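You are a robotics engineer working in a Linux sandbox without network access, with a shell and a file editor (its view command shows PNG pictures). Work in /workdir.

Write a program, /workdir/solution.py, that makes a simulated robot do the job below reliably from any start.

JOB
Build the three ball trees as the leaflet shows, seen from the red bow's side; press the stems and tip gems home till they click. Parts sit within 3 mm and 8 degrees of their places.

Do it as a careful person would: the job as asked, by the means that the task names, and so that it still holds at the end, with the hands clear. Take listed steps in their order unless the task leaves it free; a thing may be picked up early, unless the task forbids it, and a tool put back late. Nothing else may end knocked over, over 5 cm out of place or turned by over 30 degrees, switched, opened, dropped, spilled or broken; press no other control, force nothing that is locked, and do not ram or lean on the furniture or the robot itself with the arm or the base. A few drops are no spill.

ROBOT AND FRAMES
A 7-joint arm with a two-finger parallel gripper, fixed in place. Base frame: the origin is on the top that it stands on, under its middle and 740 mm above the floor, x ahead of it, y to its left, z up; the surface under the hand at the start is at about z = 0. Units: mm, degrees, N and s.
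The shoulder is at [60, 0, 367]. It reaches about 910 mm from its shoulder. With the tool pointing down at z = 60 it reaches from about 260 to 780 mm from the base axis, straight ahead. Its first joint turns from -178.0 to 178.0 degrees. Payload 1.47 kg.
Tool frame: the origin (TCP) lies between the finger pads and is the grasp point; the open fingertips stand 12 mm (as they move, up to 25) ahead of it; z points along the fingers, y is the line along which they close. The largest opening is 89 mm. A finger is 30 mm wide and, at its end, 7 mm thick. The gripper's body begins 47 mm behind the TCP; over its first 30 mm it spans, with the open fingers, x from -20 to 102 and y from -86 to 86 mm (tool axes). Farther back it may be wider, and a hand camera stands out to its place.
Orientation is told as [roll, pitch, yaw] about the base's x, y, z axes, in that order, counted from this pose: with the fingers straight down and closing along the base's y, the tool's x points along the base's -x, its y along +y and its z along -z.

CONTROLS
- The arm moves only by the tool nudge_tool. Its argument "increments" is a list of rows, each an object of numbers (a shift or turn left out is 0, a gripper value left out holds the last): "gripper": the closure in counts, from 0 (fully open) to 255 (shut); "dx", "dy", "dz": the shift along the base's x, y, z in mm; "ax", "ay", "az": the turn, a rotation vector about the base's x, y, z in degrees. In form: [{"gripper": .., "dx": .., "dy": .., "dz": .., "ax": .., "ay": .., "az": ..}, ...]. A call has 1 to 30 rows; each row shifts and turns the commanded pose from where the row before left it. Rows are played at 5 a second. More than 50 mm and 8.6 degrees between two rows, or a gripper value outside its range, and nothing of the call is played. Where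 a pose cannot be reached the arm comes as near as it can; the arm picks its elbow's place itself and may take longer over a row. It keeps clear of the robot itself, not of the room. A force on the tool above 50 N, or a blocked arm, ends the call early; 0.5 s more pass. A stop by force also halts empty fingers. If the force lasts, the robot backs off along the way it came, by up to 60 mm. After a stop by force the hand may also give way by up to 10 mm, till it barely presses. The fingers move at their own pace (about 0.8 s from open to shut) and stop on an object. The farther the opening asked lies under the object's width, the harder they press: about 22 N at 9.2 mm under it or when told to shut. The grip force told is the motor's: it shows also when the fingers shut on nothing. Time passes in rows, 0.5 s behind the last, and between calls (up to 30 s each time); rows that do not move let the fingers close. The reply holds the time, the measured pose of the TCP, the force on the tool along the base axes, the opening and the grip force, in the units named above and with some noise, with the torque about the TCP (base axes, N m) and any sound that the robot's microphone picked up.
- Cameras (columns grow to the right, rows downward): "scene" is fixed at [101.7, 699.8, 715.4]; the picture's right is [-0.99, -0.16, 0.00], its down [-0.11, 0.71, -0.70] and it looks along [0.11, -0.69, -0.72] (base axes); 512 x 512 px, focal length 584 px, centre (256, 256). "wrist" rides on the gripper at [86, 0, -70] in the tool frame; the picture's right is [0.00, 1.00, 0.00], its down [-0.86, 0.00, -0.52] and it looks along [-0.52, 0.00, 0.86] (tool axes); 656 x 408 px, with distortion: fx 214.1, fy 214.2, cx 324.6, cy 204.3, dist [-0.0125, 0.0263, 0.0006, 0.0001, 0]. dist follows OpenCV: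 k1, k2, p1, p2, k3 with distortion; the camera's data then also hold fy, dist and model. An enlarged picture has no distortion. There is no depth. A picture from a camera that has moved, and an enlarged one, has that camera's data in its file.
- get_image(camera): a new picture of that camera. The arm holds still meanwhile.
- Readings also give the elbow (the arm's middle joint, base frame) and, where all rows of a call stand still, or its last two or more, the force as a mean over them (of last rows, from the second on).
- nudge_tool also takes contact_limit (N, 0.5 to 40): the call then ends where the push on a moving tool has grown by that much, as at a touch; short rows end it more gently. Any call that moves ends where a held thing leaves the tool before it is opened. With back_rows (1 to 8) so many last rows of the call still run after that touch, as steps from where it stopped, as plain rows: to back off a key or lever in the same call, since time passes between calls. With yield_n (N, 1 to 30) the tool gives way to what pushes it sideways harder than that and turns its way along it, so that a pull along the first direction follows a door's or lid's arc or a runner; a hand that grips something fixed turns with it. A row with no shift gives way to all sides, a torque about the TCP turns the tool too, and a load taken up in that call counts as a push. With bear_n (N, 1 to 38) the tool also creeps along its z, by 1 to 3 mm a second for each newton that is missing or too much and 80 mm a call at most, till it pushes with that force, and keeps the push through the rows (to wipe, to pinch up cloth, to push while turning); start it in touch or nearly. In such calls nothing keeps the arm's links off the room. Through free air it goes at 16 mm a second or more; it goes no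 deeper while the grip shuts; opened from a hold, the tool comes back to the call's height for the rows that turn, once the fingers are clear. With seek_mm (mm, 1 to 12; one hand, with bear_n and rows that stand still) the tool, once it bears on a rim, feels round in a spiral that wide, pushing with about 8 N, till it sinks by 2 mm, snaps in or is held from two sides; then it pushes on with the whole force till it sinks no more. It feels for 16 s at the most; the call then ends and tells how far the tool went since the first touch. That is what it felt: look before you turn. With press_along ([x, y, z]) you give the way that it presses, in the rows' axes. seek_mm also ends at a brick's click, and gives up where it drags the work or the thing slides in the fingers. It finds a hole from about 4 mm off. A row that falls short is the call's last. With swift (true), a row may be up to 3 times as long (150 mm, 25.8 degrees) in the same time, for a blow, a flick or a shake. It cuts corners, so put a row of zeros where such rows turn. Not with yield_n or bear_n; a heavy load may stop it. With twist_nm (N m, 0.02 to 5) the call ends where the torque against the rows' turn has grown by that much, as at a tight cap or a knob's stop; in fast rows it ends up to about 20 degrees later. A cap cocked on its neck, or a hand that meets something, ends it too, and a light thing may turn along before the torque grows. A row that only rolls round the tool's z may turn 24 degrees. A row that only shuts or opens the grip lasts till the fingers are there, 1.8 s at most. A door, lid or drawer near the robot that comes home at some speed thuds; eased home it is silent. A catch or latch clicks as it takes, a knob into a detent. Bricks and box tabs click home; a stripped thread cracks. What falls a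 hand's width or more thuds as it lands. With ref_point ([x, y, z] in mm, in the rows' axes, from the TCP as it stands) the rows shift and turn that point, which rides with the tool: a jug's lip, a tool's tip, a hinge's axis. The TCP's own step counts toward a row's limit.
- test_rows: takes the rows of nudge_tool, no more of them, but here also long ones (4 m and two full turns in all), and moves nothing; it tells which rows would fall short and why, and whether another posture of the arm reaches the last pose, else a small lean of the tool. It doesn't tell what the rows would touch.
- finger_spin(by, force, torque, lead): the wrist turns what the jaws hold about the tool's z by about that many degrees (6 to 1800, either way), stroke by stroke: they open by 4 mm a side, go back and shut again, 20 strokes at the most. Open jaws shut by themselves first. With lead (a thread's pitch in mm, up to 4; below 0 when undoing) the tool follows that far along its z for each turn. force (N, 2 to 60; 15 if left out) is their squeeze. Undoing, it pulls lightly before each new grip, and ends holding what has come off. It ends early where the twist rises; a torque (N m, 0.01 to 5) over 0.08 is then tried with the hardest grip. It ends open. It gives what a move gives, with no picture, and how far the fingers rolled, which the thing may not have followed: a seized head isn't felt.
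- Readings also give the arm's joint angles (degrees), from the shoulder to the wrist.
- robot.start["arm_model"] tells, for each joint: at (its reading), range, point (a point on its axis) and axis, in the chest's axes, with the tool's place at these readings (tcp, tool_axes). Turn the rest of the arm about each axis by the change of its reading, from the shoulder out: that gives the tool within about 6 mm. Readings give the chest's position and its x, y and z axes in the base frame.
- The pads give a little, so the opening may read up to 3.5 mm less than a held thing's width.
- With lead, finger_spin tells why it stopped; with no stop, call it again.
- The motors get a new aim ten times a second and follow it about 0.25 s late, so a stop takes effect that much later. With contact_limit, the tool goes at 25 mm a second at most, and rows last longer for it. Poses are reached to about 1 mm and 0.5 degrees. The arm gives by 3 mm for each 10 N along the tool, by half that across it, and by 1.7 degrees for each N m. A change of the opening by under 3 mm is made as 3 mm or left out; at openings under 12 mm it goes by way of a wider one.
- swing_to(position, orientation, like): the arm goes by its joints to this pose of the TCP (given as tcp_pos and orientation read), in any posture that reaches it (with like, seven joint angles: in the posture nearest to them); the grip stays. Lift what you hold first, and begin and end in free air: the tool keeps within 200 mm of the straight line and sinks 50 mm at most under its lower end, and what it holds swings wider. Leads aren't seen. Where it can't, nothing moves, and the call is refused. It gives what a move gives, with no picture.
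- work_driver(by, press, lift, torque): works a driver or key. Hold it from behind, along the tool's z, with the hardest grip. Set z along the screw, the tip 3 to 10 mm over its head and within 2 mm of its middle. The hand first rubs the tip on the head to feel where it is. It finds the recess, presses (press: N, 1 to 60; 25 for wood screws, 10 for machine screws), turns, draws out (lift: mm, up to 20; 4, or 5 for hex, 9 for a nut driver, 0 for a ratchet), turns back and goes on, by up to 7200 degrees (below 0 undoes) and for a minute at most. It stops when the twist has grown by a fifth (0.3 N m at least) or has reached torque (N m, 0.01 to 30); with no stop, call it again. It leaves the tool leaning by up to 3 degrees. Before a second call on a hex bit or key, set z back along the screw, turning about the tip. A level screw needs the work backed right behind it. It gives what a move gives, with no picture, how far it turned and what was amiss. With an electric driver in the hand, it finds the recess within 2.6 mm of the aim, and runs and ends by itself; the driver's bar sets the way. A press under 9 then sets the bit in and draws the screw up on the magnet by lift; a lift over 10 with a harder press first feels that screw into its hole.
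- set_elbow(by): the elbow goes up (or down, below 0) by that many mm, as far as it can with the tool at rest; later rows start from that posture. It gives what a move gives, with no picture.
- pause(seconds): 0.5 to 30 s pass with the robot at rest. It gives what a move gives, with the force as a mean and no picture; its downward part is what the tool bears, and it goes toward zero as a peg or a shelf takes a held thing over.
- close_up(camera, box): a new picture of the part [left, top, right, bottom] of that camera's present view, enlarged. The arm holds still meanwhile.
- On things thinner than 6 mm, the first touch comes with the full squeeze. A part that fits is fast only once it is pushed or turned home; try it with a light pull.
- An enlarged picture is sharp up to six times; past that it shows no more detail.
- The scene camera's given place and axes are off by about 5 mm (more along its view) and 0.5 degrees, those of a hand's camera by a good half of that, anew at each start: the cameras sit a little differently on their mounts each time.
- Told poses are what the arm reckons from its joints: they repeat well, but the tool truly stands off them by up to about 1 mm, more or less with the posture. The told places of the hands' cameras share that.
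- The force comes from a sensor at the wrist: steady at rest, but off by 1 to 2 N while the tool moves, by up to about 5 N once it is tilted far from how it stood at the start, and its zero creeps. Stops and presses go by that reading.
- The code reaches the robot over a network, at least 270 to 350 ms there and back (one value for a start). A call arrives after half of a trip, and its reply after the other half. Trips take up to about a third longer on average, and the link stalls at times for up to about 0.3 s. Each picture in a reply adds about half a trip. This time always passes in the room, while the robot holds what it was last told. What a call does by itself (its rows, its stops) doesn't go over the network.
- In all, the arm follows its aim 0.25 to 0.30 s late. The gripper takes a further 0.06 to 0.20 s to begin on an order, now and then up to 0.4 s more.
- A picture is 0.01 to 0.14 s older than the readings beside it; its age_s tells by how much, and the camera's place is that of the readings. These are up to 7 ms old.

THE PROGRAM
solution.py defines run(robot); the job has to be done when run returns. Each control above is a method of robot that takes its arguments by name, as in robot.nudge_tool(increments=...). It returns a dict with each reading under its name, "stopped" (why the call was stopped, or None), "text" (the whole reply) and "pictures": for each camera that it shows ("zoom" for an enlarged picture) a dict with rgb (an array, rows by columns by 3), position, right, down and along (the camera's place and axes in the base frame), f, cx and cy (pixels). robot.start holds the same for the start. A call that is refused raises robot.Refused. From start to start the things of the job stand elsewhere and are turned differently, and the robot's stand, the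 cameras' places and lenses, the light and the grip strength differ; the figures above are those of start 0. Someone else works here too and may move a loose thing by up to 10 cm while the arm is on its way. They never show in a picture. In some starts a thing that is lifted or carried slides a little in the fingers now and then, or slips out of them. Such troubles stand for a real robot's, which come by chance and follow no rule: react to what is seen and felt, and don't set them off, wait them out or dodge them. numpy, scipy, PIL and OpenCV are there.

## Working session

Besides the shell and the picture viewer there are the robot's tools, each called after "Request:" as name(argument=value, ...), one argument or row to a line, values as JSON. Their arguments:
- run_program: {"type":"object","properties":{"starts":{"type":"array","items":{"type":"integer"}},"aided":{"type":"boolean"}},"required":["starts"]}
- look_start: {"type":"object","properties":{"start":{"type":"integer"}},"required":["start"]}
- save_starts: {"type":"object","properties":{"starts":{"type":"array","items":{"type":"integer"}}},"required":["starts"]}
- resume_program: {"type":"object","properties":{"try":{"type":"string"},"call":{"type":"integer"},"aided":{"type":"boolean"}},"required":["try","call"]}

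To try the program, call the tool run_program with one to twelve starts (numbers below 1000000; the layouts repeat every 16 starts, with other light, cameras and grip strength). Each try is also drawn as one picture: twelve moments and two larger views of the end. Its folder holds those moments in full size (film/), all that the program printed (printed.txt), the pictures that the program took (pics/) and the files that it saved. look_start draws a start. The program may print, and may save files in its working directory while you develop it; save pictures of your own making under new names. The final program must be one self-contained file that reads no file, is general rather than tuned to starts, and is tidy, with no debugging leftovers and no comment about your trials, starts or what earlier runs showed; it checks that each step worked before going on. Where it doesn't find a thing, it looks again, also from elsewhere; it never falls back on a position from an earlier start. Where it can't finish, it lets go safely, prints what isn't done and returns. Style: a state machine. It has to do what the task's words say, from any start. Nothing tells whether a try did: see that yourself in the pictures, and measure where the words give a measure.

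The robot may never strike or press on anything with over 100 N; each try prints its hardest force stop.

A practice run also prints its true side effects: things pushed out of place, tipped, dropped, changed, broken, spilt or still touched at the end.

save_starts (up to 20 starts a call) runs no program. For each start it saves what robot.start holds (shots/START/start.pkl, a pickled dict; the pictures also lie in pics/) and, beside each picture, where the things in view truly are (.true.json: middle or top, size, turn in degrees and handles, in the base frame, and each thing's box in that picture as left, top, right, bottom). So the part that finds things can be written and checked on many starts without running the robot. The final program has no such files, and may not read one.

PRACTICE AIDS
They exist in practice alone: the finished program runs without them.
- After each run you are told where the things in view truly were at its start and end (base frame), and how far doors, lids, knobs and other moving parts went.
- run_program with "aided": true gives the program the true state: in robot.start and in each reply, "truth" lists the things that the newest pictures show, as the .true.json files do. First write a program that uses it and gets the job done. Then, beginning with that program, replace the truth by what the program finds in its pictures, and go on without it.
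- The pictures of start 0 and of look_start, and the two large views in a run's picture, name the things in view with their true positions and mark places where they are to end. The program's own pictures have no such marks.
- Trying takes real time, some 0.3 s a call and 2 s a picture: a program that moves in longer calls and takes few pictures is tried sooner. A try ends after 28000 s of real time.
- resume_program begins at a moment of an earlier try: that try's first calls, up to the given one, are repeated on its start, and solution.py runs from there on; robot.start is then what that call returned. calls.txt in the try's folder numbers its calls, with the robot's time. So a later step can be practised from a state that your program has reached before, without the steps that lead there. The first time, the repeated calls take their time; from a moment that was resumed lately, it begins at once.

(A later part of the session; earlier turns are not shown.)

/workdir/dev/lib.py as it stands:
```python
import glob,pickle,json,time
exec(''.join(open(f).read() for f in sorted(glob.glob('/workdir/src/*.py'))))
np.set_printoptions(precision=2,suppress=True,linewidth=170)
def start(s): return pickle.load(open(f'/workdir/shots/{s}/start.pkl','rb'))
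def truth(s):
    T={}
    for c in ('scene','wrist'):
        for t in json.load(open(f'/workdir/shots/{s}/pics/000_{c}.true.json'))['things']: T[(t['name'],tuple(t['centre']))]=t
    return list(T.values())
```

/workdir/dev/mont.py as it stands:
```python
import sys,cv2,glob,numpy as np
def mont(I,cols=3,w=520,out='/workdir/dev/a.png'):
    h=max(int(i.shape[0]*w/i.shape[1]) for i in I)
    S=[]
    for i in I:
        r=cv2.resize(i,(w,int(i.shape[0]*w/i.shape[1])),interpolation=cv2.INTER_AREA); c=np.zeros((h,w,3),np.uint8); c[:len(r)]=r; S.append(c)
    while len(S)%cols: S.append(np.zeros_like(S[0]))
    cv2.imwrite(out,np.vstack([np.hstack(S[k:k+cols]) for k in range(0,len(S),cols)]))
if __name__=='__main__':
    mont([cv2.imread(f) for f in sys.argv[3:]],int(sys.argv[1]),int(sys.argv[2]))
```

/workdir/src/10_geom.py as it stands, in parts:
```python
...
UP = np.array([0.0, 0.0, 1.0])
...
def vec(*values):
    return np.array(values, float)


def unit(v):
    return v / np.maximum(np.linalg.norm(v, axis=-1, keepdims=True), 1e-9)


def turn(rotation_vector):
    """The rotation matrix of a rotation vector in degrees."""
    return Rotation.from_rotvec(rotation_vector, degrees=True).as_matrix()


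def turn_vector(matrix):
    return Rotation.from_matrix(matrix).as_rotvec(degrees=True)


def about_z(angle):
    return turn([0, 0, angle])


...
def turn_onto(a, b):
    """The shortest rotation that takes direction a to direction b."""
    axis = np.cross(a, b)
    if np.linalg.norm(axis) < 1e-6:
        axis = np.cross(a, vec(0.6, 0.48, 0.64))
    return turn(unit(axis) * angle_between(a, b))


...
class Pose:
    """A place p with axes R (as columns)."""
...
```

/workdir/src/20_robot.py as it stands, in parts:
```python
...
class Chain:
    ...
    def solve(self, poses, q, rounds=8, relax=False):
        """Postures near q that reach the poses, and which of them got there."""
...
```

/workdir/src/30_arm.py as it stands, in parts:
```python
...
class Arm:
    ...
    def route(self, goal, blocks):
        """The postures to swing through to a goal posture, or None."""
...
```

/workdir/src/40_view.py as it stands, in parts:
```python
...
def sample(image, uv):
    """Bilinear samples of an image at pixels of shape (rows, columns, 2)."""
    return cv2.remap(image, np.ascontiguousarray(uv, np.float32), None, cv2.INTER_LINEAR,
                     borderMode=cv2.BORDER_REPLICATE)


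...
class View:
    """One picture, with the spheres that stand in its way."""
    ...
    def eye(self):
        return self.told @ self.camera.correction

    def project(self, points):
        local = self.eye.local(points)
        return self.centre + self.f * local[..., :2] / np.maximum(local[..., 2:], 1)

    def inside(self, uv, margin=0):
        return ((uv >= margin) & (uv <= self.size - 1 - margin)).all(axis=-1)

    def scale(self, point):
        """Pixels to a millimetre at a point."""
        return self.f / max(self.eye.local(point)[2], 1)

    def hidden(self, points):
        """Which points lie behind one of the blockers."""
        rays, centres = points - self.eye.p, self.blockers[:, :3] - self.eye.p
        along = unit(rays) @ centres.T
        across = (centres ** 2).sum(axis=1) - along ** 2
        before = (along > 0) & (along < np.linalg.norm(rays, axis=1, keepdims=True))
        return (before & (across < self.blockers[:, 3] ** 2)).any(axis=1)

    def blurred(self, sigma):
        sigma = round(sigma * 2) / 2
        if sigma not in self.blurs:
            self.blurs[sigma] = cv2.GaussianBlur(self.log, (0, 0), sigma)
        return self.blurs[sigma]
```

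Request:
run_program(
  starts=[1,2,3,4,6,7,8,10,11,13,14,15],
  aided=true,
)

```text
start 1: the program ran to its end; ended at 142 s after 92 calls; force stops 0; side effects: none; picture: runs/009_start1/film.png
truly, at the start (base frame, mm): tree plinth middle [308.0, 178.0, 23.0], turned -73.0 degrees; trunk sleeve middle [112.0, 417.0, 12.0], turned 79.0 degrees; drilled white ball middle [316.0, -231.0, 27.0], turned -70.0 degrees; trunk sleeve middle [281.0, 393.0, 20.0], turned -1.0 degrees; drilled silver ball middle [263.0, -142.0, 32.0], turned -132.0 degrees; spacer bead middle [408.0, -206.0, 15.0], turned 81.0 degrees; drilled white ball middle [231.0, -399.0, 19.0], turned -146.0 degrees; trunk sleeve middle [327.0, 356.0, 12.0], turned -6.0 degrees; drilled silver ball middle [338.0, -326.0, 32.0], turned -28.0 degrees; spacer bead middle [406.0, -307.0, 15.0], turned 26.0 degrees; short stem middle [231.0, 434.0, 53.0], turned -92.0 degrees; tip gem middle [212.0, 536.0, 21.0], turned -163.0 degrees; tall stem middle [316.0, 431.0, 84.0], turned -92.0 degrees; tip gem middle [267.0, 522.0, 21.0], turned 114.0 degrees; medium stem middle [401.0, 427.0, 65.0], turned -92.0 degrees; tip gem middle [233.0, 395.0, 21.0], turned 99.0 degrees
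truly, at the end (base frame, mm): tree plinth middle [308.0, 178.0, 23.0], turned -73.0 degrees; trunk sleeve middle [112.0, 417.0, 12.0], turned 79.0 degrees; drilled white ball middle [316.0, -231.0, 27.0], turned -70.0 degrees; trunk sleeve middle [281.0, 393.0, 20.0], turned -1.0 degrees; drilled silver ball middle [263.0, -142.0, 32.0], turned -132.0 degrees; spacer bead middle [408.0, -206.0, 15.0], turned 81.0 degrees; trunk sleeve middle [327.0, 356.0, 12.0], turned -6.0 degrees; drilled silver ball middle [338.0, -326.0, 32.0], turned -28.0 degrees; spacer bead middle [406.0, -307.0, 15.0], turned 26.0 degrees; short stem middle [231.0, 434.0, 53.0], turned -92.0 degrees; tip gem middle [212.0, 536.0, 21.0], turned -163.0 degrees; tall stem middle [316.0, 431.0, 84.0], turned -92.0 degrees; tip gem middle [267.0, 522.0, 21.0], turned 114.0 degrees; medium stem middle [401.0, 427.0, 65.0], turned -92.0 degrees; tip gem middle [233.0, 395.0, 21.0], turned 99.0 degrees; stem board middle [319.0, 485.0, 18.0], turned -92.0 degrees
survey 12.841891527175903
plinth 21.621792554855347
posture [-24.  -3.   0. 142.  -2.  32.   8.] [-34.5  -3.3  11.1 141.7  -0.6  31.6   7.1]
parts 55.034019947052 142.2

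start 2: the program ran to its end; ended at 133 s after 91 calls; force stops 0; side effects: none; picture: runs/009_start2/film.png
truly, at the start (base frame, mm): tree plinth middle [300.0, 148.0, 23.0], turned -105.0 degrees; trunk sleeve middle [213.0, 577.0, 20.0], turned -132.0 degrees; drilled white ball middle [318.0, -170.0, 27.0], turned -90.0 degrees; trunk sleeve middle [360.0, 571.0, 20.0], turned 69.0 degrees; drilled silver ball middle [202.0, 17.0, 26.0], turned -53.0 degrees; spacer bead middle [345.0, -108.0, 7.0], turned -32.0 degrees; drilled white ball middle [277.0, -241.0, 27.0], turned -117.0 degrees; trunk sleeve middle [403.0, 495.0, 20.0], turned -90.0 degrees; drilled silver ball middle [272.0, -473.0, 26.0], turned 46.0 degrees; spacer bead middle [407.0, -328.0, 15.0], turned -178.0 degrees; short stem middle [233.0, 435.0, 53.0], turned -90.0 degrees; tip gem middle [192.0, 450.0, 21.0], turned -171.0 degrees; tall stem middle [318.0, 435.0, 84.0], turned -90.0 degrees; tip gem middle [271.0, 364.0, 12.0], turned -3.0 degrees; medium stem middle [403.0, 435.0, 65.0], turned -90.0 degrees; tip gem middle [337.0, 394.0, 21.0], turned 30.0 degrees
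truly, at the end (base frame, mm): tree plinth middle [300.0, 148.0, 23.0], turned -105.0 degrees; trunk sleeve middle [213.0, 577.0, 20.0], turned -132.0 degrees; trunk sleeve middle [360.0, 571.0, 20.0], turned 69.0 degrees; drilled silver ball middle [202.0, 17.0, 26.0], turned -53.0 degrees; drilled white ball middle [277.0, -241.0, 27.0], turned -117.0 degrees; trunk sleeve middle [403.0, 495.0, 20.0], turned -90.0 degrees; drilled silver ball middle [272.0, -473.0, 26.0], turned 46.0 degrees; spacer bead middle [407.0, -328.0, 15.0], turned -178.0 degrees; tip gem middle [192.0, 450.0, 21.0], turned -171.0 degrees; tall stem middle [318.0, 435.0, 84.0], turned -90.0 degrees; medium stem middle [403.0, 435.0, 65.0], turned -90.0 degrees; tip gem middle [337.0, 394.0, 21.0], turned 30.0 degrees; stem board middle [318.0, 490.0, 18.0], turned -90.0 degrees
survey 15.434963941574097
plinth 26.666659355163574
posture [-66.   2.  -0. 135.  10.  36. -44.] [-54.1   2.3 -12.2 134.5  11.3  35.8 -44.8]
posture [ 67.   1.   0. 137.   7.  34. -29.] [ 50.2   0.9  16.5 136.5   7.   33.6 -29. ]
parts 65.96253800392151 132.8

start 3: the program ran to its end; ended at 140 s after 90 calls; force stops 0; side effects: none; picture: runs/009_start3/film.png
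truly, at the start (base frame, mm): tree plinth middle [323.0, 31.0, 23.0], turned 54.0 degrees; trunk sleeve middle [117.0, 493.0, 12.0], turned 87.0 degrees; drilled white ball middle [337.0, -286.0, 27.0], turned 78.0 degrees; trunk sleeve middle [279.0, 460.0, 20.0], turned -154.0 degrees; drilled silver ball middle [252.0, -176.0, 32.0], turned -67.0 degrees; spacer bead middle [458.0, -306.0, 15.0], turned -178.0 degrees; drilled white ball middle [234.0, -314.0, 27.0], turned 171.0 degrees; trunk sleeve middle [433.0, 491.0, 20.0], turned 163.0 degrees; drilled silver ball middle [395.0, -183.0, 32.0], turned 177.0 degrees; spacer bead middle [376.0, -365.0, 11.0], turned 63.0 degrees; short stem middle [233.0, 385.0, 53.0], turned -90.0 degrees; tip gem middle [186.0, 407.0, 21.0], turned -100.0 degrees; tall stem middle [318.0, 385.0, 84.0], turned -90.0 degrees; tip gem middle [325.0, 465.0, 21.0], turned 21.0 degrees; medium stem middle [403.0, 385.0, 65.0], turned -90.0 degrees; tip gem middle [381.0, 528.0, 21.0], turned 54.0 degrees
truly, at the end (base frame, mm): tree plinth middle [323.0, 31.0, 23.0], turned 54.0 degrees; trunk sleeve middle [117.0, 493.0, 12.0], turned 87.0 degrees; drilled white ball middle [337.0, -286.0, 27.0], turned 78.0 degrees; trunk sleeve middle [279.0, 460.0, 20.0], turned -154.0 degrees; drilled silver ball middle [252.0, -176.0, 32.0], turned -67.0 degrees; spacer bead middle [458.0, -306.0, 15.0], turned -178.0 degrees; drilled white ball middle [234.0, -314.0, 27.0], turned 171.0 degrees; trunk sleeve middle [433.0, 491.0, 20.0], turned 163.0 degrees; drilled silver ball middle [395.0, -183.0, 32.0], turned 177.0 degrees; spacer bead middle [376.0, -365.0, 11.0], turned 63.0 degrees; short stem middle [233.0, 385.0, 53.0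], turned -90.0 degrees; tip gem middle [186.0, 407.0, 21.0], turned -100.0 degrees; tall stem middle [318.0, 385.0, 84.0], turned -90.0 degrees; tip gem middle [325.0, 465.0, 21.0], turned 21.0 degrees; medium stem middle [403.0, 385.0, 65.0], turned -90.0 degrees; tip gem middle [381.0, 528.0, 21.0], turned 54.0 degrees
survey 12.220027208328247
plinth 20.498372077941895
posture [ 77.   5.   1. 132.   4.  34. -15.] [ 67.6   5.   10.6 131.8   1.4  33.7 -13. ]
posture [ 95.   4.   1. 133.   7.  34. -30.] [ 81.1   4.2  14.  132.6   5.8  34.6 -29.5]
parts 53.4478440284729 139.7

start 4: the program ran to its end; ended at 132 s after 93 calls; force stops 0; side effects: none; picture: runs/009_start4/film.png
truly, at the start (base frame, mm): tree plinth middle [292.0, 93.0, 23.0], turned -59.0 degrees; trunk sleeve middle [202.0, 465.0, 20.0], turned -90.0 degrees; drilled white ball middle [186.0, -446.0, 19.0], turned -15.0 degrees; trunk sleeve middle [391.0, 342.0, 20.0], turned 146.0 degrees; drilled silver ball middle [302.0, -282.0, 32.0], turned 1.0 degrees; spacer bead middle [360.0, -225.0, 15.0], turned 123.0 degrees; drilled white ball middle [353.0, -491.0, 21.0], turned 56.0 degrees; trunk sleeve middle [417.0, 430.0, 20.0], turned -136.0 degrees; drilled silver ball middle [264.0, -358.0, 32.0], turned -109.0 degrees; spacer bead middle [304.0, -175.0, 12.0], turned -72.0 degrees; short stem middle [233.0, 385.0, 53.0], turned -90.0 degrees; tip gem middle [92.0, 512.0, 13.0], turned 68.0 degrees; tall stem middle [318.0, 385.0, 84.0], turned -90.0 degrees; tip gem middle [263.0, 444.0, 21.0], turned 177.0 degrees; medium stem middle [403.0, 385.0, 65.0], turned -90.0 degrees; tip gem middle [359.0, 431.0, 21.0], turned -23.0 degrees
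truly, at the end (base frame, mm): tree plinth middle [292.0, 93.0, 23.0], turned -59.0 degrees; trunk sleeve middle [202.0, 465.0, 20.0], turned -90.0 degrees; trunk sleeve middle [391.0, 342.0, 20.0], turned 146.0 degrees; drilled silver ball middle [302.0, -282.0, 32.0], turned 1.0 degrees; spacer bead middle [360.0, -225.0, 15.0], turned 123.0 degrees; drilled white ball middle [353.0, -491.0, 21.0], turned 56.0 degrees; trunk sleeve middle [417.0, 430.0, 20.0], turned -136.0 degrees; spacer bead middle [304.0, -175.0, 12.0], turned -72.0 degrees; short stem middle [233.0, 385.0, 53.0], turned -90.0 degrees; tip gem middle [92.0, 512.0, 13.0], turned 68.0 degrees; tall stem middle [318.0, 385.0, 84.0], turned -90.0 degrees; tip gem middle [263.0, 444.0, 21.0], turned 177.0 degrees; medium stem middle [403.0, 385.0, 65.0], turned -90.0 degrees; tip gem middle [359.0, 431.0, 21.0], turned -23.0 degrees; stem board middle [318.0, 440.0, 18.0], turned -90.0 degrees
survey 11.968654155731201
plinth 21.44179368019104
posture [ 63.  -1.   0. 139.  -1.  32.   3.] [ 4.310e+01 -1.400e+00  1.940e+01  1.396e+02  1.000e-01  3.170e+01
  2.500e+00]
posture [ 68.   4.   0. 129.  -0.  46. -22.] [ 56.2   4.4  11.7 129.4  -1.1  46.1 -21.5]
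posture [ 79.   1.   0. 137.   3.  33. -13.] [ 59.4   0.9  19.9 136.8   2.9  32.4 -13.2]
posture [ 89.   0.   0. 137.   0.  32.  -2.] [ 61.9   0.2  26.9 137.8   0.   31.8  -1.4]
parts 53.91074872016907 132.1

start 6: the program ran to its end; ended at 140 s after 92 calls; force stops 0; side effects: none; picture: runs/009_start6/film.png
truly, at the start (base frame, mm): tree plinth middle [306.0, 233.0, 23.0], turned -90.0 degrees; trunk sleeve middle [86.0, 495.0, 12.0], turned -39.0 degrees; drilled white ball middle [350.0, -81.0, 27.0], turned 134.0 degrees; trunk sleeve middle [262.0, 449.0, 20.0], turned 77.0 degrees; drilled silver ball middle [242.0, -95.0, 32.0], turned -95.0 degrees; spacer bead middle [352.0, -174.0, 15.0], turned -179.0 degrees; drilled white ball middle [420.0, -259.0, 27.0], turned -29.0 degrees; trunk sleeve middle [318.0, 444.0, 20.0], turned -85.0 degrees; drilled silver ball middle [272.0, -206.0, 32.0], turned -152.0 degrees; spacer bead middle [349.0, -249.0, 15.0], turned 125.0 degrees; short stem middle [233.0, 485.0, 53.0], turned -90.0 degrees; tip gem middle [67.0, 627.0, 13.0], turned -50.0 degrees; tall stem middle [318.0, 485.0, 84.0], turned -90.0 degrees; tip gem middle [300.0, 676.0, 11.0], turned 70.0 degrees; medium stem middle [403.0, 485.0, 65.0], turned -90.0 degrees; tip gem middle [207.0, 655.0, 13.0], turned -142.0 degrees
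truly, at the end (base frame, mm): tree plinth middle [306.0, 233.0, 23.0], turned -90.0 degrees; trunk sleeve middle [86.0, 495.0, 12.0], turned -39.0 degrees; drilled white ball middle [350.0, -81.0, 27.0], turned 134.0 degrees; trunk sleeve middle [262.0, 449.0, 20.0], turned 77.0 degrees; drilled silver ball middle [242.0, -95.0, 32.0], turned -95.0 degrees; spacer bead middle [352.0, -174.0, 15.0], turned -179.0 degrees; trunk sleeve middle [318.0, 444.0, 20.0], turned -85.0 degrees; drilled silver ball middle [272.0, -206.0, 32.0], turned -152.0 degrees; spacer bead middle [349.0, -249.0, 15.0], turned 125.0 degrees; short stem middle [233.0, 485.0, 53.0], turned -90.0 degrees; tip gem middle [67.0, 627.0, 13.0], turned -50.0 degrees; tall stem middle [318.0, 485.0, 84.0], turned -90.0 degrees; tip gem middle [300.0, 676.0, 11.0], turned 70.0 degrees; medium stem middle [403.0, 485.0, 65.0], turned -90.0 degrees; tip gem middle [207.0, 655.0, 13.0], turned -142.0 degrees; stem board middle [318.0, 540.0, 18.0], turned -90.0 degrees
survey 10.657122611999512
plinth 20.541422605514526
posture [ 80.   2.   0. 136.   3.  33. -13.] [ 64.4   1.9  15.2 135.8   2.6  32.5 -12.5]
parts 54.92943787574768 139.3

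start 7: the program ran to its end; ended at 152 s after 92 calls; force stops 0; side effects: none; picture: runs/009_start7/film.png
truly, at the start (base frame, mm): tree plinth middle [316.0, 68.0, 23.0], turned -87.0 degrees; trunk sleeve middle [100.0, 564.0, 12.0], turned 28.0 degrees; drilled white ball middle [426.0, -315.0, 27.0], turned 13.0 degrees; trunk sleeve middle [275.0, 484.0, 20.0], turned 167.0 degrees; drilled silver ball middle [236.0, -227.0, 32.0], turned -65.0 degrees; spacer bead middle [207.0, -164.0, 15.0], turned 170.0 degrees; trunk sleeve middle [264.0, 361.0, 12.0], turned 5.0 degrees; drilled silver ball middle [352.0, -94.0, 26.0], turned 176.0 degrees; spacer bead middle [317.0, -338.0, 11.0], turned 71.0 degrees; short stem middle [233.0, 435.0, 53.0], turned -90.0 degrees; tip gem middle [126.0, 470.0, 13.0], turned -75.0 degrees; tall stem middle [318.0, 435.0, 84.0], turned -90.0 degrees; tip gem middle [253.0, 566.0, 21.0], turned -2.0 degrees; medium stem middle [403.0, 435.0, 65.0], turned -90.0 degrees; tip gem middle [428.0, 574.0, 21.0], turned -5.0 degrees; leaflet middle [573.0, 173.0, 133.0], turned -91.0 degrees
truly, at the end (base frame, mm): tree plinth middle [316.0, 68.0, 23.0], turned -87.0 degrees; trunk sleeve middle [100.0, 564.0, 12.0], turned 28.0 degrees; drilled white ball middle [426.0, -315.0, 27.0], turned 13.0 degrees; trunk sleeve middle [275.0, 484.0, 20.0], turned 167.0 degrees; trunk sleeve middle [264.0, 361.0, 12.0], turned 5.0 degrees; drilled silver ball middle [352.0, -94.0, 26.0], turned 176.0 degrees; short stem middle [233.0, 435.0, 53.0], turned -90.0 degrees; tip gem middle [126.0, 470.0, 13.0], turned -75.0 degrees; tall stem middle [318.0, 435.0, 84.0], turned -90.0 degrees; tip gem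 middle [253.0, 566.0, 21.0], turned -2.0 degrees; medium stem middle [403.0, 435.0, 65.0], turned -90.0 degrees; tip gem middle [428.0, 574.0, 21.0], turned -5.0 degrees; stem board middle [318.0, 490.0, 18.0], turned -90.0 degrees
survey 12.425398826599121
plinth 21.34733819961548
posture [-62.   2.  -0. 135.   9.  35. -39.] [-49.3   1.9 -12.7 135.1  10.2  34.8 -39.8]
posture [ 94.   0.   0. 137.   8.  34. -32.] [ 75.4   0.4  18.7 136.9   7.5  34.  -31.6]
parts 56.88672685623169 151.6

start 8: the program ran to its end; ended at 160 s after 97 calls; force stops 0; side effects: none; picture: runs/009_start8/film.png
truly, at the start (base frame, mm): tree plinth middle [253.0, 165.0, 23.0], turned -97.0 degrees; trunk sleeve middle [12.0, 456.0, 12.0], turned 19.0 degrees; drilled white ball middle [247.0, -72.0, 19.0], turned 92.0 degrees; trunk sleeve middle [287.0, 522.0, 20.0], turned 88.0 degrees; drilled silver ball middle [183.0, -203.0, 32.0], turned -54.0 degrees; spacer bead middle [365.0, -249.0, 15.0], turned -173.0 degrees; drilled white ball middle [333.0, -53.0, 19.0], turned 82.0 degrees; trunk sleeve middle [326.0, 445.0, 20.0], turned 97.0 degrees; drilled silver ball middle [262.0, -281.0, 32.0], turned 34.0 degrees; spacer bead middle [326.0, -207.0, 15.0], turned 128.0 degrees; short stem middle [183.0, 485.0, 53.0], turned -90.0 degrees; tip gem middle [145.0, 606.0, 21.0], turned 88.0 degrees; tall stem middle [268.0, 485.0, 84.0], turned -90.0 degrees; tip gem middle [307.0, 582.0, 21.0], turned -10.0 degrees; medium stem middle [353.0, 485.0, 65.0], turned -90.0 degrees; tip gem middle [372.0, 626.0, 21.0], turned -73.0 degrees
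truly, at the end (base frame, mm): tree plinth middle [253.0, 165.0, 23.0], turned -97.0 degrees; trunk sleeve middle [12.0, 456.0, 12.0], turned 19.0 degrees; drilled white ball middle [247.0, -72.0, 19.0], turned 92.0 degrees; trunk sleeve middle [287.0, 522.0, 20.0], turned 88.0 degrees; drilled silver ball middle [183.0, -203.0, 32.0], turned -54.0 degrees; spacer bead middle [365.0, -249.0, 15.0], turned -173.0 degrees; drilled white ball middle [333.0, -53.0, 19.0], turned 82.0 degrees; trunk sleeve middle [326.0, 445.0, 20.0], turned 97.0 degrees; drilled silver ball middle [262.0, -281.0, 32.0], turned 34.0 degrees; spacer bead middle [326.0, -207.0, 15.0], turned 128.0 degrees; short stem middle [183.0, 485.0, 53.0], turned -90.0 degrees; tip gem middle [145.0, 606.0, 21.0], turned 88.0 degrees; tall stem middle [268.0, 485.0, 84.0], turned -90.0 degrees; tip gem middle [307.0, 582.0, 21.0], turned -10.0 degrees; medium stem middle [353.0, 485.0, 65.0], turned -90.0 degrees; tip gem middle [372.0, 626.0, 21.0], turned -73.0 degrees
survey 10.961991310119629
plinth 20.72648525238037
parts 65.40880274772644 159.6

start 10: the program ran to its end; ended at 155 s after 95 calls; force stops 0; side effects: none; picture: runs/009_start10/film.png
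truly, at the start (base frame, mm): tree plinth middle [247.0, 175.0, 23.0], turned 116.0 degrees; trunk sleeve middle [49.0, 457.0, 12.0], turned -69.0 degrees; drilled white ball middle [284.0, -193.0, 27.0], turned 87.0 degrees; trunk sleeve middle [260.0, 556.0, 20.0], turned -21.0 degrees; drilled silver ball middle [238.0, -91.0, 32.0], turned 82.0 degrees; spacer bead middle [351.0, -120.0, 15.0], turned -170.0 degrees; drilled white ball middle [297.0, -261.0, 27.0], turned 13.0 degrees; trunk sleeve middle [211.0, 411.0, 12.0], turned -4.0 degrees; drilled silver ball middle [379.0, -435.0, 26.0], turned 103.0 degrees; spacer bead middle [409.0, -86.0, 15.0], turned 42.0 degrees; short stem middle [233.0, 485.0, 53.0], turned -90.0 degrees; tip gem middle [161.0, 552.0, 13.0], turned -10.0 degrees; tall stem middle [318.0, 485.0, 84.0], turned -90.0 degrees; tip gem middle [384.0, 542.0, 21.0], turned -23.0 degrees; medium stem middle [403.0, 485.0, 65.0], turned -90.0 degrees; tip gem middle [256.0, 626.0, 21.0], turned -65.0 degrees
truly, at the end (base frame, mm): tree plinth middle [247.0, 175.0, 23.0], turned 116.0 degrees; trunk sleeve middle [49.0, 457.0, 12.0], turned -69.0 degrees; drilled white ball middle [284.0, -193.0, 27.0], turned 87.0 degrees; trunk sleeve middle [260.0, 556.0, 20.0], turned -21.0 degrees; drilled silver ball middle [238.0, -91.0, 32.0], turned 82.0 degrees; spacer bead middle [351.0, -120.0, 15.0], turned -170.0 degrees; drilled white ball middle [297.0, -261.0, 27.0], turned 13.0 degrees; trunk sleeve middle [211.0, 411.0, 12.0], turned -4.0 degrees; drilled silver ball middle [379.0, -435.0, 26.0], turned 102.0 degrees; spacer bead middle [409.0, -86.0, 15.0], turned 42.0 degrees; short stem middle [233.0, 485.0, 53.0], turned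 -90.0 degrees; tip gem middle [161.0, 552.0, 13.0], turned -10.0 degrees; tall stem middle [318.0, 485.0, 84.0], turned -90.0 degrees; tip gem middle [384.0, 542.0, 21.0], turned -23.0 degrees; medium stem middle [403.0, 485.0, 65.0], turned -90.0 degrees; tip gem middle [256.0, 626.0, 21.0], turned -65.0 degrees
survey 14.379195928573608
plinth 26.788079738616943
parts 72.62033772468567 155.0

start 11: the program ran to its end; ended at 131 s after 90 calls; force stops 0; side effects: none; picture: runs/009_start11/film.png
truly, at the start (base frame, mm): tree plinth middle [331.0, -99.0, 23.0], turned 10.0 degrees; trunk sleeve middle [557.0, 269.0, 20.0], turned 109.0 degrees; drilled white ball middle [183.0, -278.0, 27.0], turned -129.0 degrees; trunk sleeve middle [646.0, 312.0, 20.0], turned 15.0 degrees; drilled silver ball middle [117.0, -224.0, 32.0], turned -129.0 degrees; spacer bead middle [205.0, -351.0, 15.0], turned 54.0 degrees; drilled white ball middle [25.0, -298.0, 27.0], turned -147.0 degrees; trunk sleeve middle [678.0, 175.0, 20.0], turned 65.0 degrees; drilled silver ball middle [115.0, -375.0, 32.0], turned -148.0 degrees; spacer bead middle [249.0, -298.0, 15.0], turned -171.0 degrees; short stem middle [543.0, 213.0, 53.0], turned -135.0 degrees; tip gem middle [508.0, 360.0, 13.0], turned 35.0 degrees; tall stem middle [603.0, 153.0, 84.0], turned -135.0 degrees; tip gem middle [686.0, 287.0, 21.0], turned 139.0 degrees; medium stem middle [663.0, 93.0, 65.0], turned -135.0 degrees; tip gem middle [466.0, 178.0, 11.0], turned 123.0 degrees
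truly, at the end (base frame, mm): tree plinth middle [331.0, -99.0, 23.0], turned 10.0 degrees; trunk sleeve middle [557.0, 269.0, 20.0], turned 109.0 degrees; drilled white ball middle [183.0, -278.0, 27.0], turned -129.0 degrees; trunk sleeve middle [646.0, 312.0, 20.0], turned 15.0 degrees; drilled silver ball middle [117.0, -224.0, 32.0], turned -129.0 degrees; spacer bead middle [205.0, -351.0, 15.0], turned 54.0 degrees; trunk sleeve middle [678.0, 175.0, 20.0], turned 65.0 degrees; drilled silver ball middle [115.0, -375.0, 32.0], turned -148.0 degrees; spacer bead middle [249.0, -298.0, 15.0], turned -171.0 degrees; short stem middle [543.0, 213.0, 53.0], turned -135.0 degrees; tip gem middle [508.0, 360.0, 13.0], turned 35.0 degrees; tall stem middle [603.0, 153.0, 84.0], turned -135.0 degrees; tip gem middle [686.0, 287.0, 21.0], turned 139.0 degrees; medium stem middle [663.0, 93.0, 65.0], turned -135.0 degrees; tip gem middle [466.0, 178.0, 11.0], turned 123.0 degrees; stem board middle [642.0, 192.0, 18.0], turned -135.0 degrees
survey 11.99365496635437
plinth 20.404631853103638
posture [-108.   -1.    0.  135.   -9.   54.  138.] [-96.9  -0.9 -11.1 134.5  -9.2  53.6 138. ]
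parts 52.72921633720398 131.2

start 13: the program ran to its end; ended at 85 s after 39 calls; force stops 0; side effects: none; picture: runs/009_start13/film.png
truly, at the start (base frame, mm): tree plinth middle [296.0, 137.0, 23.0], turned 91.0 degrees; trunk sleeve middle [217.0, 572.0, 20.0], turned 4.0 degrees; drilled white ball middle [309.0, -86.0, 27.0], turned 38.0 degrees; trunk sleeve middle [396.0, 442.0, 20.0], turned -136.0 degrees; drilled silver ball middle [222.0, -276.0, 32.0], turned 83.0 degrees; spacer bead middle [313.0, -288.0, 11.0], turned -149.0 degrees; drilled white ball middle [426.0, -269.0, 27.0], turned -34.0 degrees; trunk sleeve middle [178.0, 424.0, 12.0], turned -52.0 degrees; drilled silver ball middle [318.0, -205.0, 32.0], turned -90.0 degrees; spacer bead middle [399.0, -171.0, 15.0], turned 151.0 degrees; short stem middle [233.0, 485.0, 53.0], turned -90.0 degrees; tip gem middle [44.0, 473.0, 13.0], turned 86.0 degrees; tall stem middle [318.0, 485.0, 84.0], turned -90.0 degrees; tip gem middle [319.0, 527.0, 21.0], turned 113.0 degrees; medium stem middle [403.0, 485.0, 65.0], turned -90.0 degrees; tip gem middle [365.0, 514.0, 21.0], turned -19.0 degrees
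truly, at the end (base frame, mm): tree plinth middle [296.0, 137.0, 23.0], turned 91.0 degrees; trunk sleeve middle [217.0, 572.0, 20.0], turned 4.0 degrees; drilled white ball middle [309.0, -86.0, 27.0], turned 38.0 degrees; trunk sleeve middle [396.0, 442.0, 20.0], turned -136.0 degrees; drilled silver ball middle [222.0, -276.0, 32.0], turned 83.0 degrees; spacer bead middle [313.0, -288.0, 11.0], turned -149.0 degrees; drilled white ball middle [426.0, -269.0, 27.0], turned -34.0 degrees; trunk sleeve middle [178.0, 424.0, 12.0], turned -52.0 degrees; drilled silver ball middle [318.0, -205.0, 32.0], turned -90.0 degrees; spacer bead middle [399.0, -171.0, 15.0], turned 151.0 degrees; short stem middle [233.0, 485.0, 53.0], turned -90.0 degrees; tip gem middle [44.0, 473.0, 13.0], turned 86.0 degrees; tall stem middle [318.0, 485.0, 84.0], turned -90.0 degrees; tip gem middle [319.0, 527.0, 21.0], turned 113.0 degrees; medium stem middle [403.0, 485.0, 65.0], turned -90.0 degrees; tip gem middle [365.0, 514.0, 21.0], turned -19.0 degrees
survey 11.035760879516602
plinth 21.25014877319336
no way part
no way part
no way part
no way part
no way part
no way part
no way part
no way part
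no way part
no way part
no way part
no way part
no way part
no way part
no way part
no way part
no way stems
no way stems
no way part
no way part
no way part
no way part
no way part
no way part
no way part
no way part
parts 206.89361143112183 85.2

start 14: the program ran to its end; ended at 143 s after 93 calls; force stops 0; side effects: none; picture: runs/009_start14/film.png
truly, at the start (base frame, mm): tree plinth middle [312.0, 149.0, 23.0], turned 128.0 degrees; trunk sleeve middle [74.0, 553.0, 12.0], turned -13.0 degrees; drilled white ball middle [412.0, -258.0, 27.0], turned 28.0 degrees; trunk sleeve middle [408.0, 619.0, 12.0], turned -177.0 degrees; drilled silver ball middle [238.0, -163.0, 32.0], turned -88.0 degrees; spacer bead middle [344.0, -259.0, 15.0], turned -25.0 degrees; drilled white ball middle [197.0, -286.0, 27.0], turned -60.0 degrees; trunk sleeve middle [347.0, 604.0, 16.0], turned -84.0 degrees; drilled silver ball middle [303.0, -420.0, 24.0], turned -123.0 degrees; spacer bead middle [379.0, -139.0, 15.0], turned 176.0 degrees; short stem middle [233.0, 435.0, 53.0], turned -90.0 degrees; tip gem middle [204.0, 532.0, 21.0], turned 141.0 degrees; tall stem middle [318.0, 435.0, 84.0], turned -90.0 degrees; tip gem middle [244.0, 393.0, 21.0], turned 96.0 degrees; medium stem middle [403.0, 435.0, 65.0], turned -90.0 degrees; tip gem middle [368.0, 512.0, 21.0], turned 121.0 degrees
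truly, at the end (base frame, mm): tree plinth middle [312.0, 149.0, 23.0], turned 128.0 degrees; trunk sleeve middle [74.0, 553.0, 12.0], turned -13.0 degrees; trunk sleeve middle [408.0, 619.0, 12.0], turned -177.0 degrees; trunk sleeve middle [347.0, 604.0, 16.0], turned -84.0 degrees; drilled silver ball middle [303.0, -420.0, 24.0], turned -123.0 degrees; short stem middle [233.0, 435.0, 53.0], turned -90.0 degrees; tip gem middle [204.0, 532.0, 21.0], turned 141.0 degrees; tall stem middle [318.0, 435.0, 84.0], turned -90.0 degrees; tip gem middle [244.0, 393.0, 21.0], turned 96.0 degrees; medium stem middle [403.0, 435.0, 65.0], turned -90.0 degrees; tip gem middle [368.0, 512.0, 21.0], turned 121.0 degrees; stem board middle [318.0, 490.0, 18.0], turned -90.0 degrees
survey 12.435130834579468
plinth 22.187134504318237
posture [-75.   3.  -1. 130.  -9.  55. 140.] [-59.8   2.7 -15.6 130.3  -7.7  54.4 139.4]
parts 57.19595718383789 142.8

start 15: the program ran to its end; ended at 129 s after 87 calls; force stops 0; side effects: none; picture: runs/009_start15/film.png
truly, at the start (base frame, mm): tree plinth middle [377.0, -80.0, 23.0], turned -104.0 degrees; trunk sleeve middle [532.0, 260.0, 20.0], turned 12.0 degrees; trunk sleeve middle [511.0, 139.0, 12.0], turned -48.0 degrees; drilled silver ball middle [116.0, -215.0, 32.0], turned -136.0 degrees; spacer bead middle [286.0, -323.0, 12.0], turned -57.0 degrees; drilled white ball middle [223.0, -276.0, 27.0], turned -142.0 degrees; trunk sleeve middle [605.0, 211.0, 20.0], turned 153.0 degrees; drilled silver ball middle [94.0, -410.0, 32.0], turned -124.0 degrees; spacer bead middle [56.0, -275.0, 15.0], turned -10.0 degrees; short stem middle [543.0, 213.0, 53.0], turned -135.0 degrees; tip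 gem middle [537.0, 352.0, 13.0], turned -77.0 degrees; tall stem middle [603.0, 153.0, 84.0], turned -135.0 degrees; tip gem middle [711.0, 245.0, 21.0], turned 47.0 degrees; medium stem middle [663.0, 93.0, 65.0], turned -135.0 degrees; tip gem middle [630.0, 258.0, 21.0], turned 74.0 degrees; leaflet middle [615.0, -199.0, 133.0], turned -135.0 degrees
truly, at the end (base frame, mm): tree plinth middle [377.0, -80.0, 23.0], turned -104.0 degrees; trunk sleeve middle [532.0, 260.0, 20.0], turned 12.0 degrees; trunk sleeve middle [511.0, 139.0, 12.0], turned -48.0 degrees; drilled silver ball middle [116.0, -215.0, 32.0], turned -136.0 degrees; spacer bead middle [286.0, -323.0, 12.0], turned -57.0 degrees; drilled white ball middle [223.0, -276.0, 27.0], turned -142.0 degrees; trunk sleeve middle [605.0, 211.0, 20.0], turned 153.0 degrees; drilled silver ball middle [94.0, -410.0, 32.0], turned -124.0 degrees; spacer bead middle [56.0, -275.0, 15.0], turned -10.0 degrees; short stem middle [543.0, 213.0, 53.0], turned -135.0 degrees; tip gem middle [537.0, 352.0, 13.0], turned -77.0 degrees; tall stem middle [603.0, 153.0, 84.0], turned -135.0 degrees; tip gem middle [711.0, 245.0, 21.0], turned 47.0 degrees; medium stem middle [663.0, 93.0, 65.0], turned -135.0 degrees; tip gem middle [630.0, 258.0, 21.0], turned 74.0 degrees; stem board middle [642.0, 192.0, 18.0], turned -135.0 degrees
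survey 11.757274866104126
plinth 20.54794955253601
posture [ 35.  -1.   0. 140.  -2.  32.   6.] [ 21.7  -1.6  13.  139.7  -0.8  31.8   5.5]
parts 53.44259214401245 128.7
```

```bash
cd /workdir
cat > src/50_shapes.py <<'E'
# --------------------------------------------------------------------------
# Shapes, as the edges that a camera sees of them
# --------------------------------------------------------------------------

class Edges:
    """Short edge pieces, each with the normals of the two faces that meet in it.

    A sharp piece shows when either face is turned to the eye, a smooth one
    only on the outline.
    """

    def __init__(self, rows):
        rows = np.array(rows, float)
        self.point, self.tangent = rows[:, :3], rows[:, 3:6]
        self.faces, self.sharp = rows[:, 6:12].reshape(-1, 2, 3), rows[:, 12] > 0

    def showing(self, eye):
        """For eyes (..., 3) in the shape's frame: the pieces seen, and those on the outline."""
        facing = np.einsum('...ni,nfi->...nf', eye[..., None, :] - self.point, self.faces) > 0
        outline = facing[..., 0] != facing[..., 1]
        return outline | (self.sharp & facing[..., 0]), outline

    def seen(self, eye):
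        shown, _ = self.showing(eye)
        return self.point[shown], self.tangent[shown]


class BallEdges(Edges):
    """The rims of a drilled ball, and the outline of its sphere."""

    def __init__(self, rows, radius, half_height):
        super().__init__(rows)
        self.radius, self.half_height = radius, half_height

    def outline(self, eye):
        away = np.linalg.norm(eye)
        around = turn_onto(UP, eye / away)
        ring = circle(1.0, 0.0, 90) @ around.T
        points = (eye * (self.radius / away) ** 2
                  + ring * self.radius * math.sqrt(1 - (self.radius / away) ** 2))
        return points, np.cross(eye / away, ring) * self.radius * 2 * math.pi / 90

    def seen(self, eye):
        points, tangents = self.outline(eye)
        round_part = np.abs(points[:, 2]) < self.half_height
        rims = super().seen(eye)
        return np.vstack([points[round_part], rims[0]]), np.vstack([tangents[round_part], rims[1]])


def circle(radius, z, count):
    a = np.arange(count) * 2 * math.pi / count
    return np.c_[radius * np.cos(a), radius * np.sin(a), np.full(count, z)]


def line(a, b, face, other, sharp=True, spacing=1.6):
    """Rows for Edges along a straight edge."""
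    a, b = np.array(a, float), np.array(b, float)
    count = max(1, round(np.linalg.norm(b - a) / spacing))
    return [[*(a + (b - a) * (k + 0.5) / count), *((b - a) / count), *face, *other, sharp]
            for k in range(count)]


def rim(radius, z, face, count=32):
    """Rows for the mouth of a hole in a flat face."""
    ring = circle(radius, z, count)
    return [[*p, *(np.cross(UP, p) * 2 * math.pi / count), *face, *face, True] for p in ring]


def lathe(profile, sharp_rings=(), facets=0, spacing=1.6):
    """Rows for a turned body from its (radius, z) profile, bottom to top."""
    count = facets or 48
    rings = [circle(r, z, count) for r, z in profile]
    bands = [unit(np.cross(np.roll(a, -1, 0) - a, b - a)) for a, b in zip(rings, rings[1:])]
    faces = [np.tile(-UP, (count, 1))] + bands + [np.tile(UP, (count, 1))]
    rows = []
    for k, ring in enumerate(rings):
        for i in range(count):
            rows += line(ring[i - 1], ring[i], faces[k][i - 1], faces[k + 1][i - 1],
                         bool(facets) or k in sharp_rings)
            if k and np.linalg.norm(ring[i] - rings[k - 1][i]) > 2.5:
                rows += line(rings[k - 1][i], ring[i], faces[k][i - 1], faces[k][i],
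                             bool(facets), spacing)
    return rows


def box_edges(low, high, spacing=4.0, top_only=False):
    """Rows for the top and upright edges of a box."""
    corners = [(low[0], low[1]), (high[0], low[1]), (high[0], high[1]), (low[0], high[1])]
    sides = [(0, -1, 0), (1, 0, 0), (0, 1, 0), (-1, 0, 0)]
    rows = []
    for i, (a, b) in enumerate(zip(corners, corners[1:] + corners[:1])):
        rows += line((*a, high[2]), (*b, high[2]), UP, sides[i], True, spacing)
        if not top_only:
            rows += line((*a, low[2]), (*a, high[2]), sides[i - 1], sides[i], False, spacing)
    return rows


def ring_edges(radius, height, bore, bevel):
    h = height / 2
    profile = [(radius - bevel, -h), (radius, bevel - h), (radius, h - bevel), (radius - bevel, h)]
    return Edges(lathe(profile, (1, 2)) + rim(bore, h - bevel, UP) + rim(bore, bevel - h, -UP))


def ball_edges(radius, height, bore, bevel):
    h = height / 2
    return BallEdges(rim(bore, h - bevel, UP) + rim(bore, bevel - h, -UP), radius, h)


def gem_edges(foot=8.0, low=-9.0, high=0.0, girdle=12.5, table=4.0, socket=4.2):
    profile = [(foot, -13), (girdle, low), (girdle, high), (table, 13)]
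    return Edges(lathe(profile, facets=10) + rim(socket, -13, -UP, 16))


def stem_edges(length, bevel=1.0, tip=10.0, tip_radius=4.0, tip_bevel=1.2, shoulder=1.0):
    h = length / 2
    shaft = [(6 - bevel, -h), (6, bevel - h), (6, h - tip - shoulder), (6 - shoulder, h - tip)]
    peg = [(tip_radius, h - tip), (tip_radius, h - tip_bevel), (tip_radius - tip_bevel, h)]
    return Edges(lathe(shaft, spacing=3) + lathe(peg, (2,))[48:])


def plinth_edges(half_length=125.0, half_width=40.0, wall=6.0, floor=42.0, hole=6.25, pitch=80.0):
    outer, inner = vec(half_length, half_width), vec(half_length, half_width) - wall
    rows = box_edges((*-outer, 0), (*outer, 45), top_only=True)
    for x in (-pitch, 0, pitch):
        holes = np.array(rim(hole, floor, UP))
        holes[:, 0] += x
        rows += holes.tolist()
    return Edges(rows)


# --------------------------------------------------------------------------
# Fitting a shape to pictures
# --------------------------------------------------------------------------

def project_edges(view, shape, pose):
    """The shape's visible pieces: points, pixels, pixel normals and lengths in mm."""
    points, tangents = shape.seen(pose.local(view.eye.p))
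    points, tangents = pose.at(points), tangents @ pose.R.T
    uv = view.project(points)
    along = view.project(points + tangents / 2) - view.project(points - tangents / 2)
    keep = view.inside(uv, 4) & ~view.hidden(points)
    lengths = np.linalg.norm(along, axis=1) / view.scale(pose.p)
    return points[keep], uv[keep], unit(along[keep])[:, ::-1] * (1, -1), lengths[keep]


def match_edges(view, shape, pose, reach):
    """Looks `reach` mm to both sides of each piece for an edge in the picture.

    Gives the points, their pixel normals, where along these the edge lies,
    how clear it is (0 to 1), and the pieces' lengths.
    """
    points, uv, normals, lengths = project_edges(view, shape, pose)
    if not len(points):
        return points, normals, lengths, lengths, lengths
    span = max(1.5, reach * view.scale(pose.p))
    sigma = np.clip(span / 6, 1, 3)
    offsets = np.arange(-span - sigma, span + sigma + 0.01, sigma / 2)
    across = uv[:, None] + normals[:, None] * offsets[:, None]
    sideways = normals[:, None, ::-1] * (2 * sigma, -2 * sigma)
    image = view.blurred(sigma)
    profile = sum(sample(image, across + k * sideways) for k in (-1, 0, 1)) / 3
    slope = np.linalg.norm(profile[:, 2:] - profile[:, :-2], axis=2)
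    before, here, after = slope[:, :-2], slope[:, 1:-1], slope[:, 2:]
    offsets = offsets[2:-2]
    peaks = (here >= before) & (here > after)
    worth = peaks * np.sqrt(here) * np.exp(-(offsets / span) ** 2)
    best = worth.argmax(axis=1)
    before, here, after, worth = (a[np.arange(len(best)), best] for a in (before, here, after, worth))
    fine = np.clip((before - after) / np.minimum(before - 2 * here + after, -1e-9), -1, 1)
    clear = (worth > 0) * here ** 2 / (here ** 2 + 0.04 ** 2)
    return points, normals, (uv * normals).sum(axis=1) + offsets[best] + fine * sigma / 4, \
        clear, lengths


def misses(view, points, normals, found):
    """How many mm the points lie off the edges found for them."""
    depth = view.eye.local(points)[:, 2]
    return ((view.project(points) * normals).sum(axis=1) - found) * depth / view.f


def agreement(shape, pose, views, tolerance=0.35):
    """For each view, the share of the shape's edges that the picture bears out."""
    shares = []
    for view in views:
        points, normals, found, clear, lengths = match_edges(view, shape, pose, 2 * tolerance)
        slack = max(tolerance, 0.7 / view.scale(pose.p))
        near = np.exp(-(misses(view, points, normals, found) / slack) ** 2 / 2)
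        shares.append((near * clear * lengths).sum() / max(lengths.sum(), 15))
    return np.array(shares)


def fit(shape, pose, views, reaches=(3, 2, 1.2, 0.7, 0.5), spread=(30,) * 6, axes=None):
    """Moves the pose until the shape's edges lie on those in the pictures.

    `spread` tells how far the first guess may be off: three shifts in mm and
    three turns in degrees, along the given axes or else those of the base.
    """
    axes = np.eye(3) if axes is None else axes
    guess, stiffness = pose, np.diag(1 / np.array(spread, float) ** 2)
    for reach in reaches:
        matches = [(view, *match_edges(view, shape, pose, reach)) for view in views]
        matches = [(view, pose.local(points), *rest) for view, points, *rest in matches]
        for _ in range(3):
            drift = np.r_[(pose.p - guess.p) @ axes, turn_vector(pose.R @ guess.R.T) @ axes]
            H, g = stiffness.copy(), stiffness @ drift
            for view, local, normals, found, clear, lengths in matches:
                points = pose.at(local)
                miss = misses(view, points, normals, found)
                ray = view.eye.local(points)
                slant = (normals * ray[:, :2]).sum(axis=1) / ray[:, 2]
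                push = np.c_[normals, -slant] @ view.eye.R.T
                J = np.c_[push @ axes, np.radians(np.cross(points - pose.p, push)) @ axes]
                weight = clear * lengths / (1 + (3 * miss / reach) ** 2) ** 1.5 / (0.2 + reach / 2)
                H += J.T @ (J * weight[:, None])
                g += J.T @ (weight * miss)
            step = -np.linalg.solve(H, g)
            pose = Pose(pose.p + axes @ step[:3], turn(axes @ step[3:]) @ pose.R)
    return pose


def calibrate(camera, shape, pose, views):
    """Corrects the camera's place from several views of one thing on the table."""
    spread = vec(4, 4, 4, 0.5, 0.5, 0.5, 30, 30, 0.4, 0.1, 0.1, 10)
    guess, x = pose, np.zeros(12)

    def apply(x):
        camera.correction = Pose(x[:3], turn(x[3:6]))
        return Pose(guess.p + x[6:9], turn(x[9:]) @ guess.R)

    matched = [fit(shape, pose, [view], (9, 6, 4, 3, 2, 1.2, 0.7), (9, 9, 4, 0.3, 0.3, 3))
               for view in views]
    for reach in (0.7, 2, 1, 0.6):
        matches = [match_edges(view, shape, at, reach) for view, at in zip(views, matched)]
        matches = [(at.local(m[0]), *m[1:]) for m, at in zip(matches, matched)]

        def residuals(x):
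            at = apply(x)
            return np.concatenate([0.5 * x / spread] + [
                misses(view, at.at(local), normals, found) * clear
                for view, (local, normals, found, clear, _) in zip(views, matches)])

        x = least_squares(residuals, x, loss='soft_l1', f_scale=0.2, x_scale=spread).x
        matched = [apply(x)] * len(views)
    return matched[0]


E
cat >> dev/lib.py <<'E'
class FakeCam:
    def __init__(s): s.correction=Pose([0,0,0])
RUNS={int(f.split('start')[1].split('/')[0]):f for f in sorted(glob.glob('/workdir/runs/00[89]_start*/log.pkl'))}
def load(s,tags=None):
    cam=FakeCam(); out=[]
    for tag,p,R,f,c,bl,png,extra in pickle.load(open(RUNS[s],'rb')):
        if tags and tag not in tags: continue
        v=View(dict(position=p,right=R[:,0],down=R[:,1],along=R[:,2],f=f,cx=c[0],cy=c[1],rgb=cv2.imdecode(png,1)),cam,bl); v.tag=tag; v.extra=extra; out.append(v)
    return cam,out
def draw(v,items,crop=None):
    im=np.ascontiguousarray(v.rgb[:,:,::-1].astype(np.uint8))
    for shape,pose in items:
        for u in project_edges(v,shape,pose)[1]: cv2.circle(im,tuple(int(round(x*8)) for x in u),8,(0,255,0),-1,cv2.LINE_AA,3)
    if crop:
        u=v.project(items[0][1].p); h=int(crop*v.scale(items[0][1].p)); im=cv2.getRectSubPix(im,(2*h,2*h),tuple(map(float,u)))
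    return im
from mont import mont
E
cat > dev/t.py <<'E'
from lib import *
for s in RUNS:
    cam,V=load(s,['plinth']); t=V[0].extra
    P=Pose(np.r_[t['centre'][:2],0],about_z(t['yaw'])); P=P@Pose([0,3,0])
    sh=plinth_edges(); t0=time.time()
    Q=calibrate(cam,sh,P,V)
    print(s,len(V),round(time.time()-t0,1),cam.correction.p,turn_vector(cam.correction.R),P.local(Q.p),turn_vector(Q.R@P.R.T),agreement(sh,Q,V))
    if s==3: mont([draw(v,[(sh,Q)]) for v in V],3,600)
E
cd dev; python3 t.py
```

```text
0 6 0.3 [ -0.72 -10.55   1.26] [-1.69  0.24 -0.24] [ 1.24  0.11 -5.78] [-0.07  0.02  0.07] [0.47 0.35 0.51 0.61 0.48 0.55]
1 6 0.2 [-1.26  0.9  -5.93] [-0.23  0.25  0.32] [-0.86 -0.38  0.8 ] [ 0.02 -0.01  0.27] [0.65 0.81 0.76 0.84 0.78 0.83]
10 6 0.2 [-1.79 -1.37 -2.09] [-0.17  0.25 -0.12] [-0.45  0.51  0.43] [-0.07  0.19  0.5 ] [0.75 0.81 0.75 0.82 0.78 0.76]
11 6 0.2 [ 2.78  1.55 -3.96] [ 0.28  0.05 -0.08] [-0.2   0.64  0.55] [ 0.04  0.   -0.51] [0.82 0.76 0.8  0.77 0.69 0.69]
13 6 0.2 [ 2.1   1.75 -5.42] [ 0.27 -0.45  0.74] [-0.08  1.13  1.54] [-0.01  0.1  -0.  ] [0.82 0.8  0.81 0.84 0.75 0.72]
14 6 0.2 [4.59 0.11 0.75] [ 0.99 -0.74  1.24] [  0.16   1.45 -10.28] [-0.26  0.18 -1.73] [0.43 0.66 0.43 0.78 0.44 0.59]
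15 6 0.2 [-0.65  1.37 -0.38] [-0.15 -0.02  0.14] [ 0.77  1.6  -0.29] [-0.1  -0.21 -0.36] [0.71 0.85 0.83 0.83 0.78 0.73]
2 6 0.3 [ 6.66 -0.66  0.31] [ 0.06 -0.86 -0.42] [ 0.95 -1.   -0.95] [0.65 2.46 0.27] [0.6  0.65 0.66 0.76 0.41 0.7 ]
3 6 0.2 [-1.33  0.1  -3.74] [-0.05  0.32 -1.34] [0.51 0.13 1.36] [0.16 0.03 2.12] [0.83 0.77 0.69 0.79 0.66 0.56]
4 6 0.2 [-0.58 -0.89  0.48] [ 0.01  0.   -0.04] [-0.5  -0.82  0.43] [ 0.07 -0.02  0.31] [0.73 0.81 0.82 0.84 0.77 0.66]
6 6 0.2 [0.77 0.34 3.2 ] [ 0.56  0.46 -1.02] [ 0.42  1.84 -9.36] [-0.16  0.18  0.74] [0.42 0.8  0.76 0.53 0.53 0.46]
7 6 0.2 [-0.42 -0.25 -1.6 ] [-0.31  0.17  0.13] [0.42 1.26 0.58] [-0.02 -0.07 -0.46] [0.77 0.85 0.77 0.87 0.83 0.86]
8 6 0.2 [ 1.86 -3.78  4.83] [-0.6  -0.35 -0.84] [-1.05 -1.4  -2.8 ] [0.78 3.4  0.72] [0.54 0.55 0.49 0.57 0.5  0.8 ]
```

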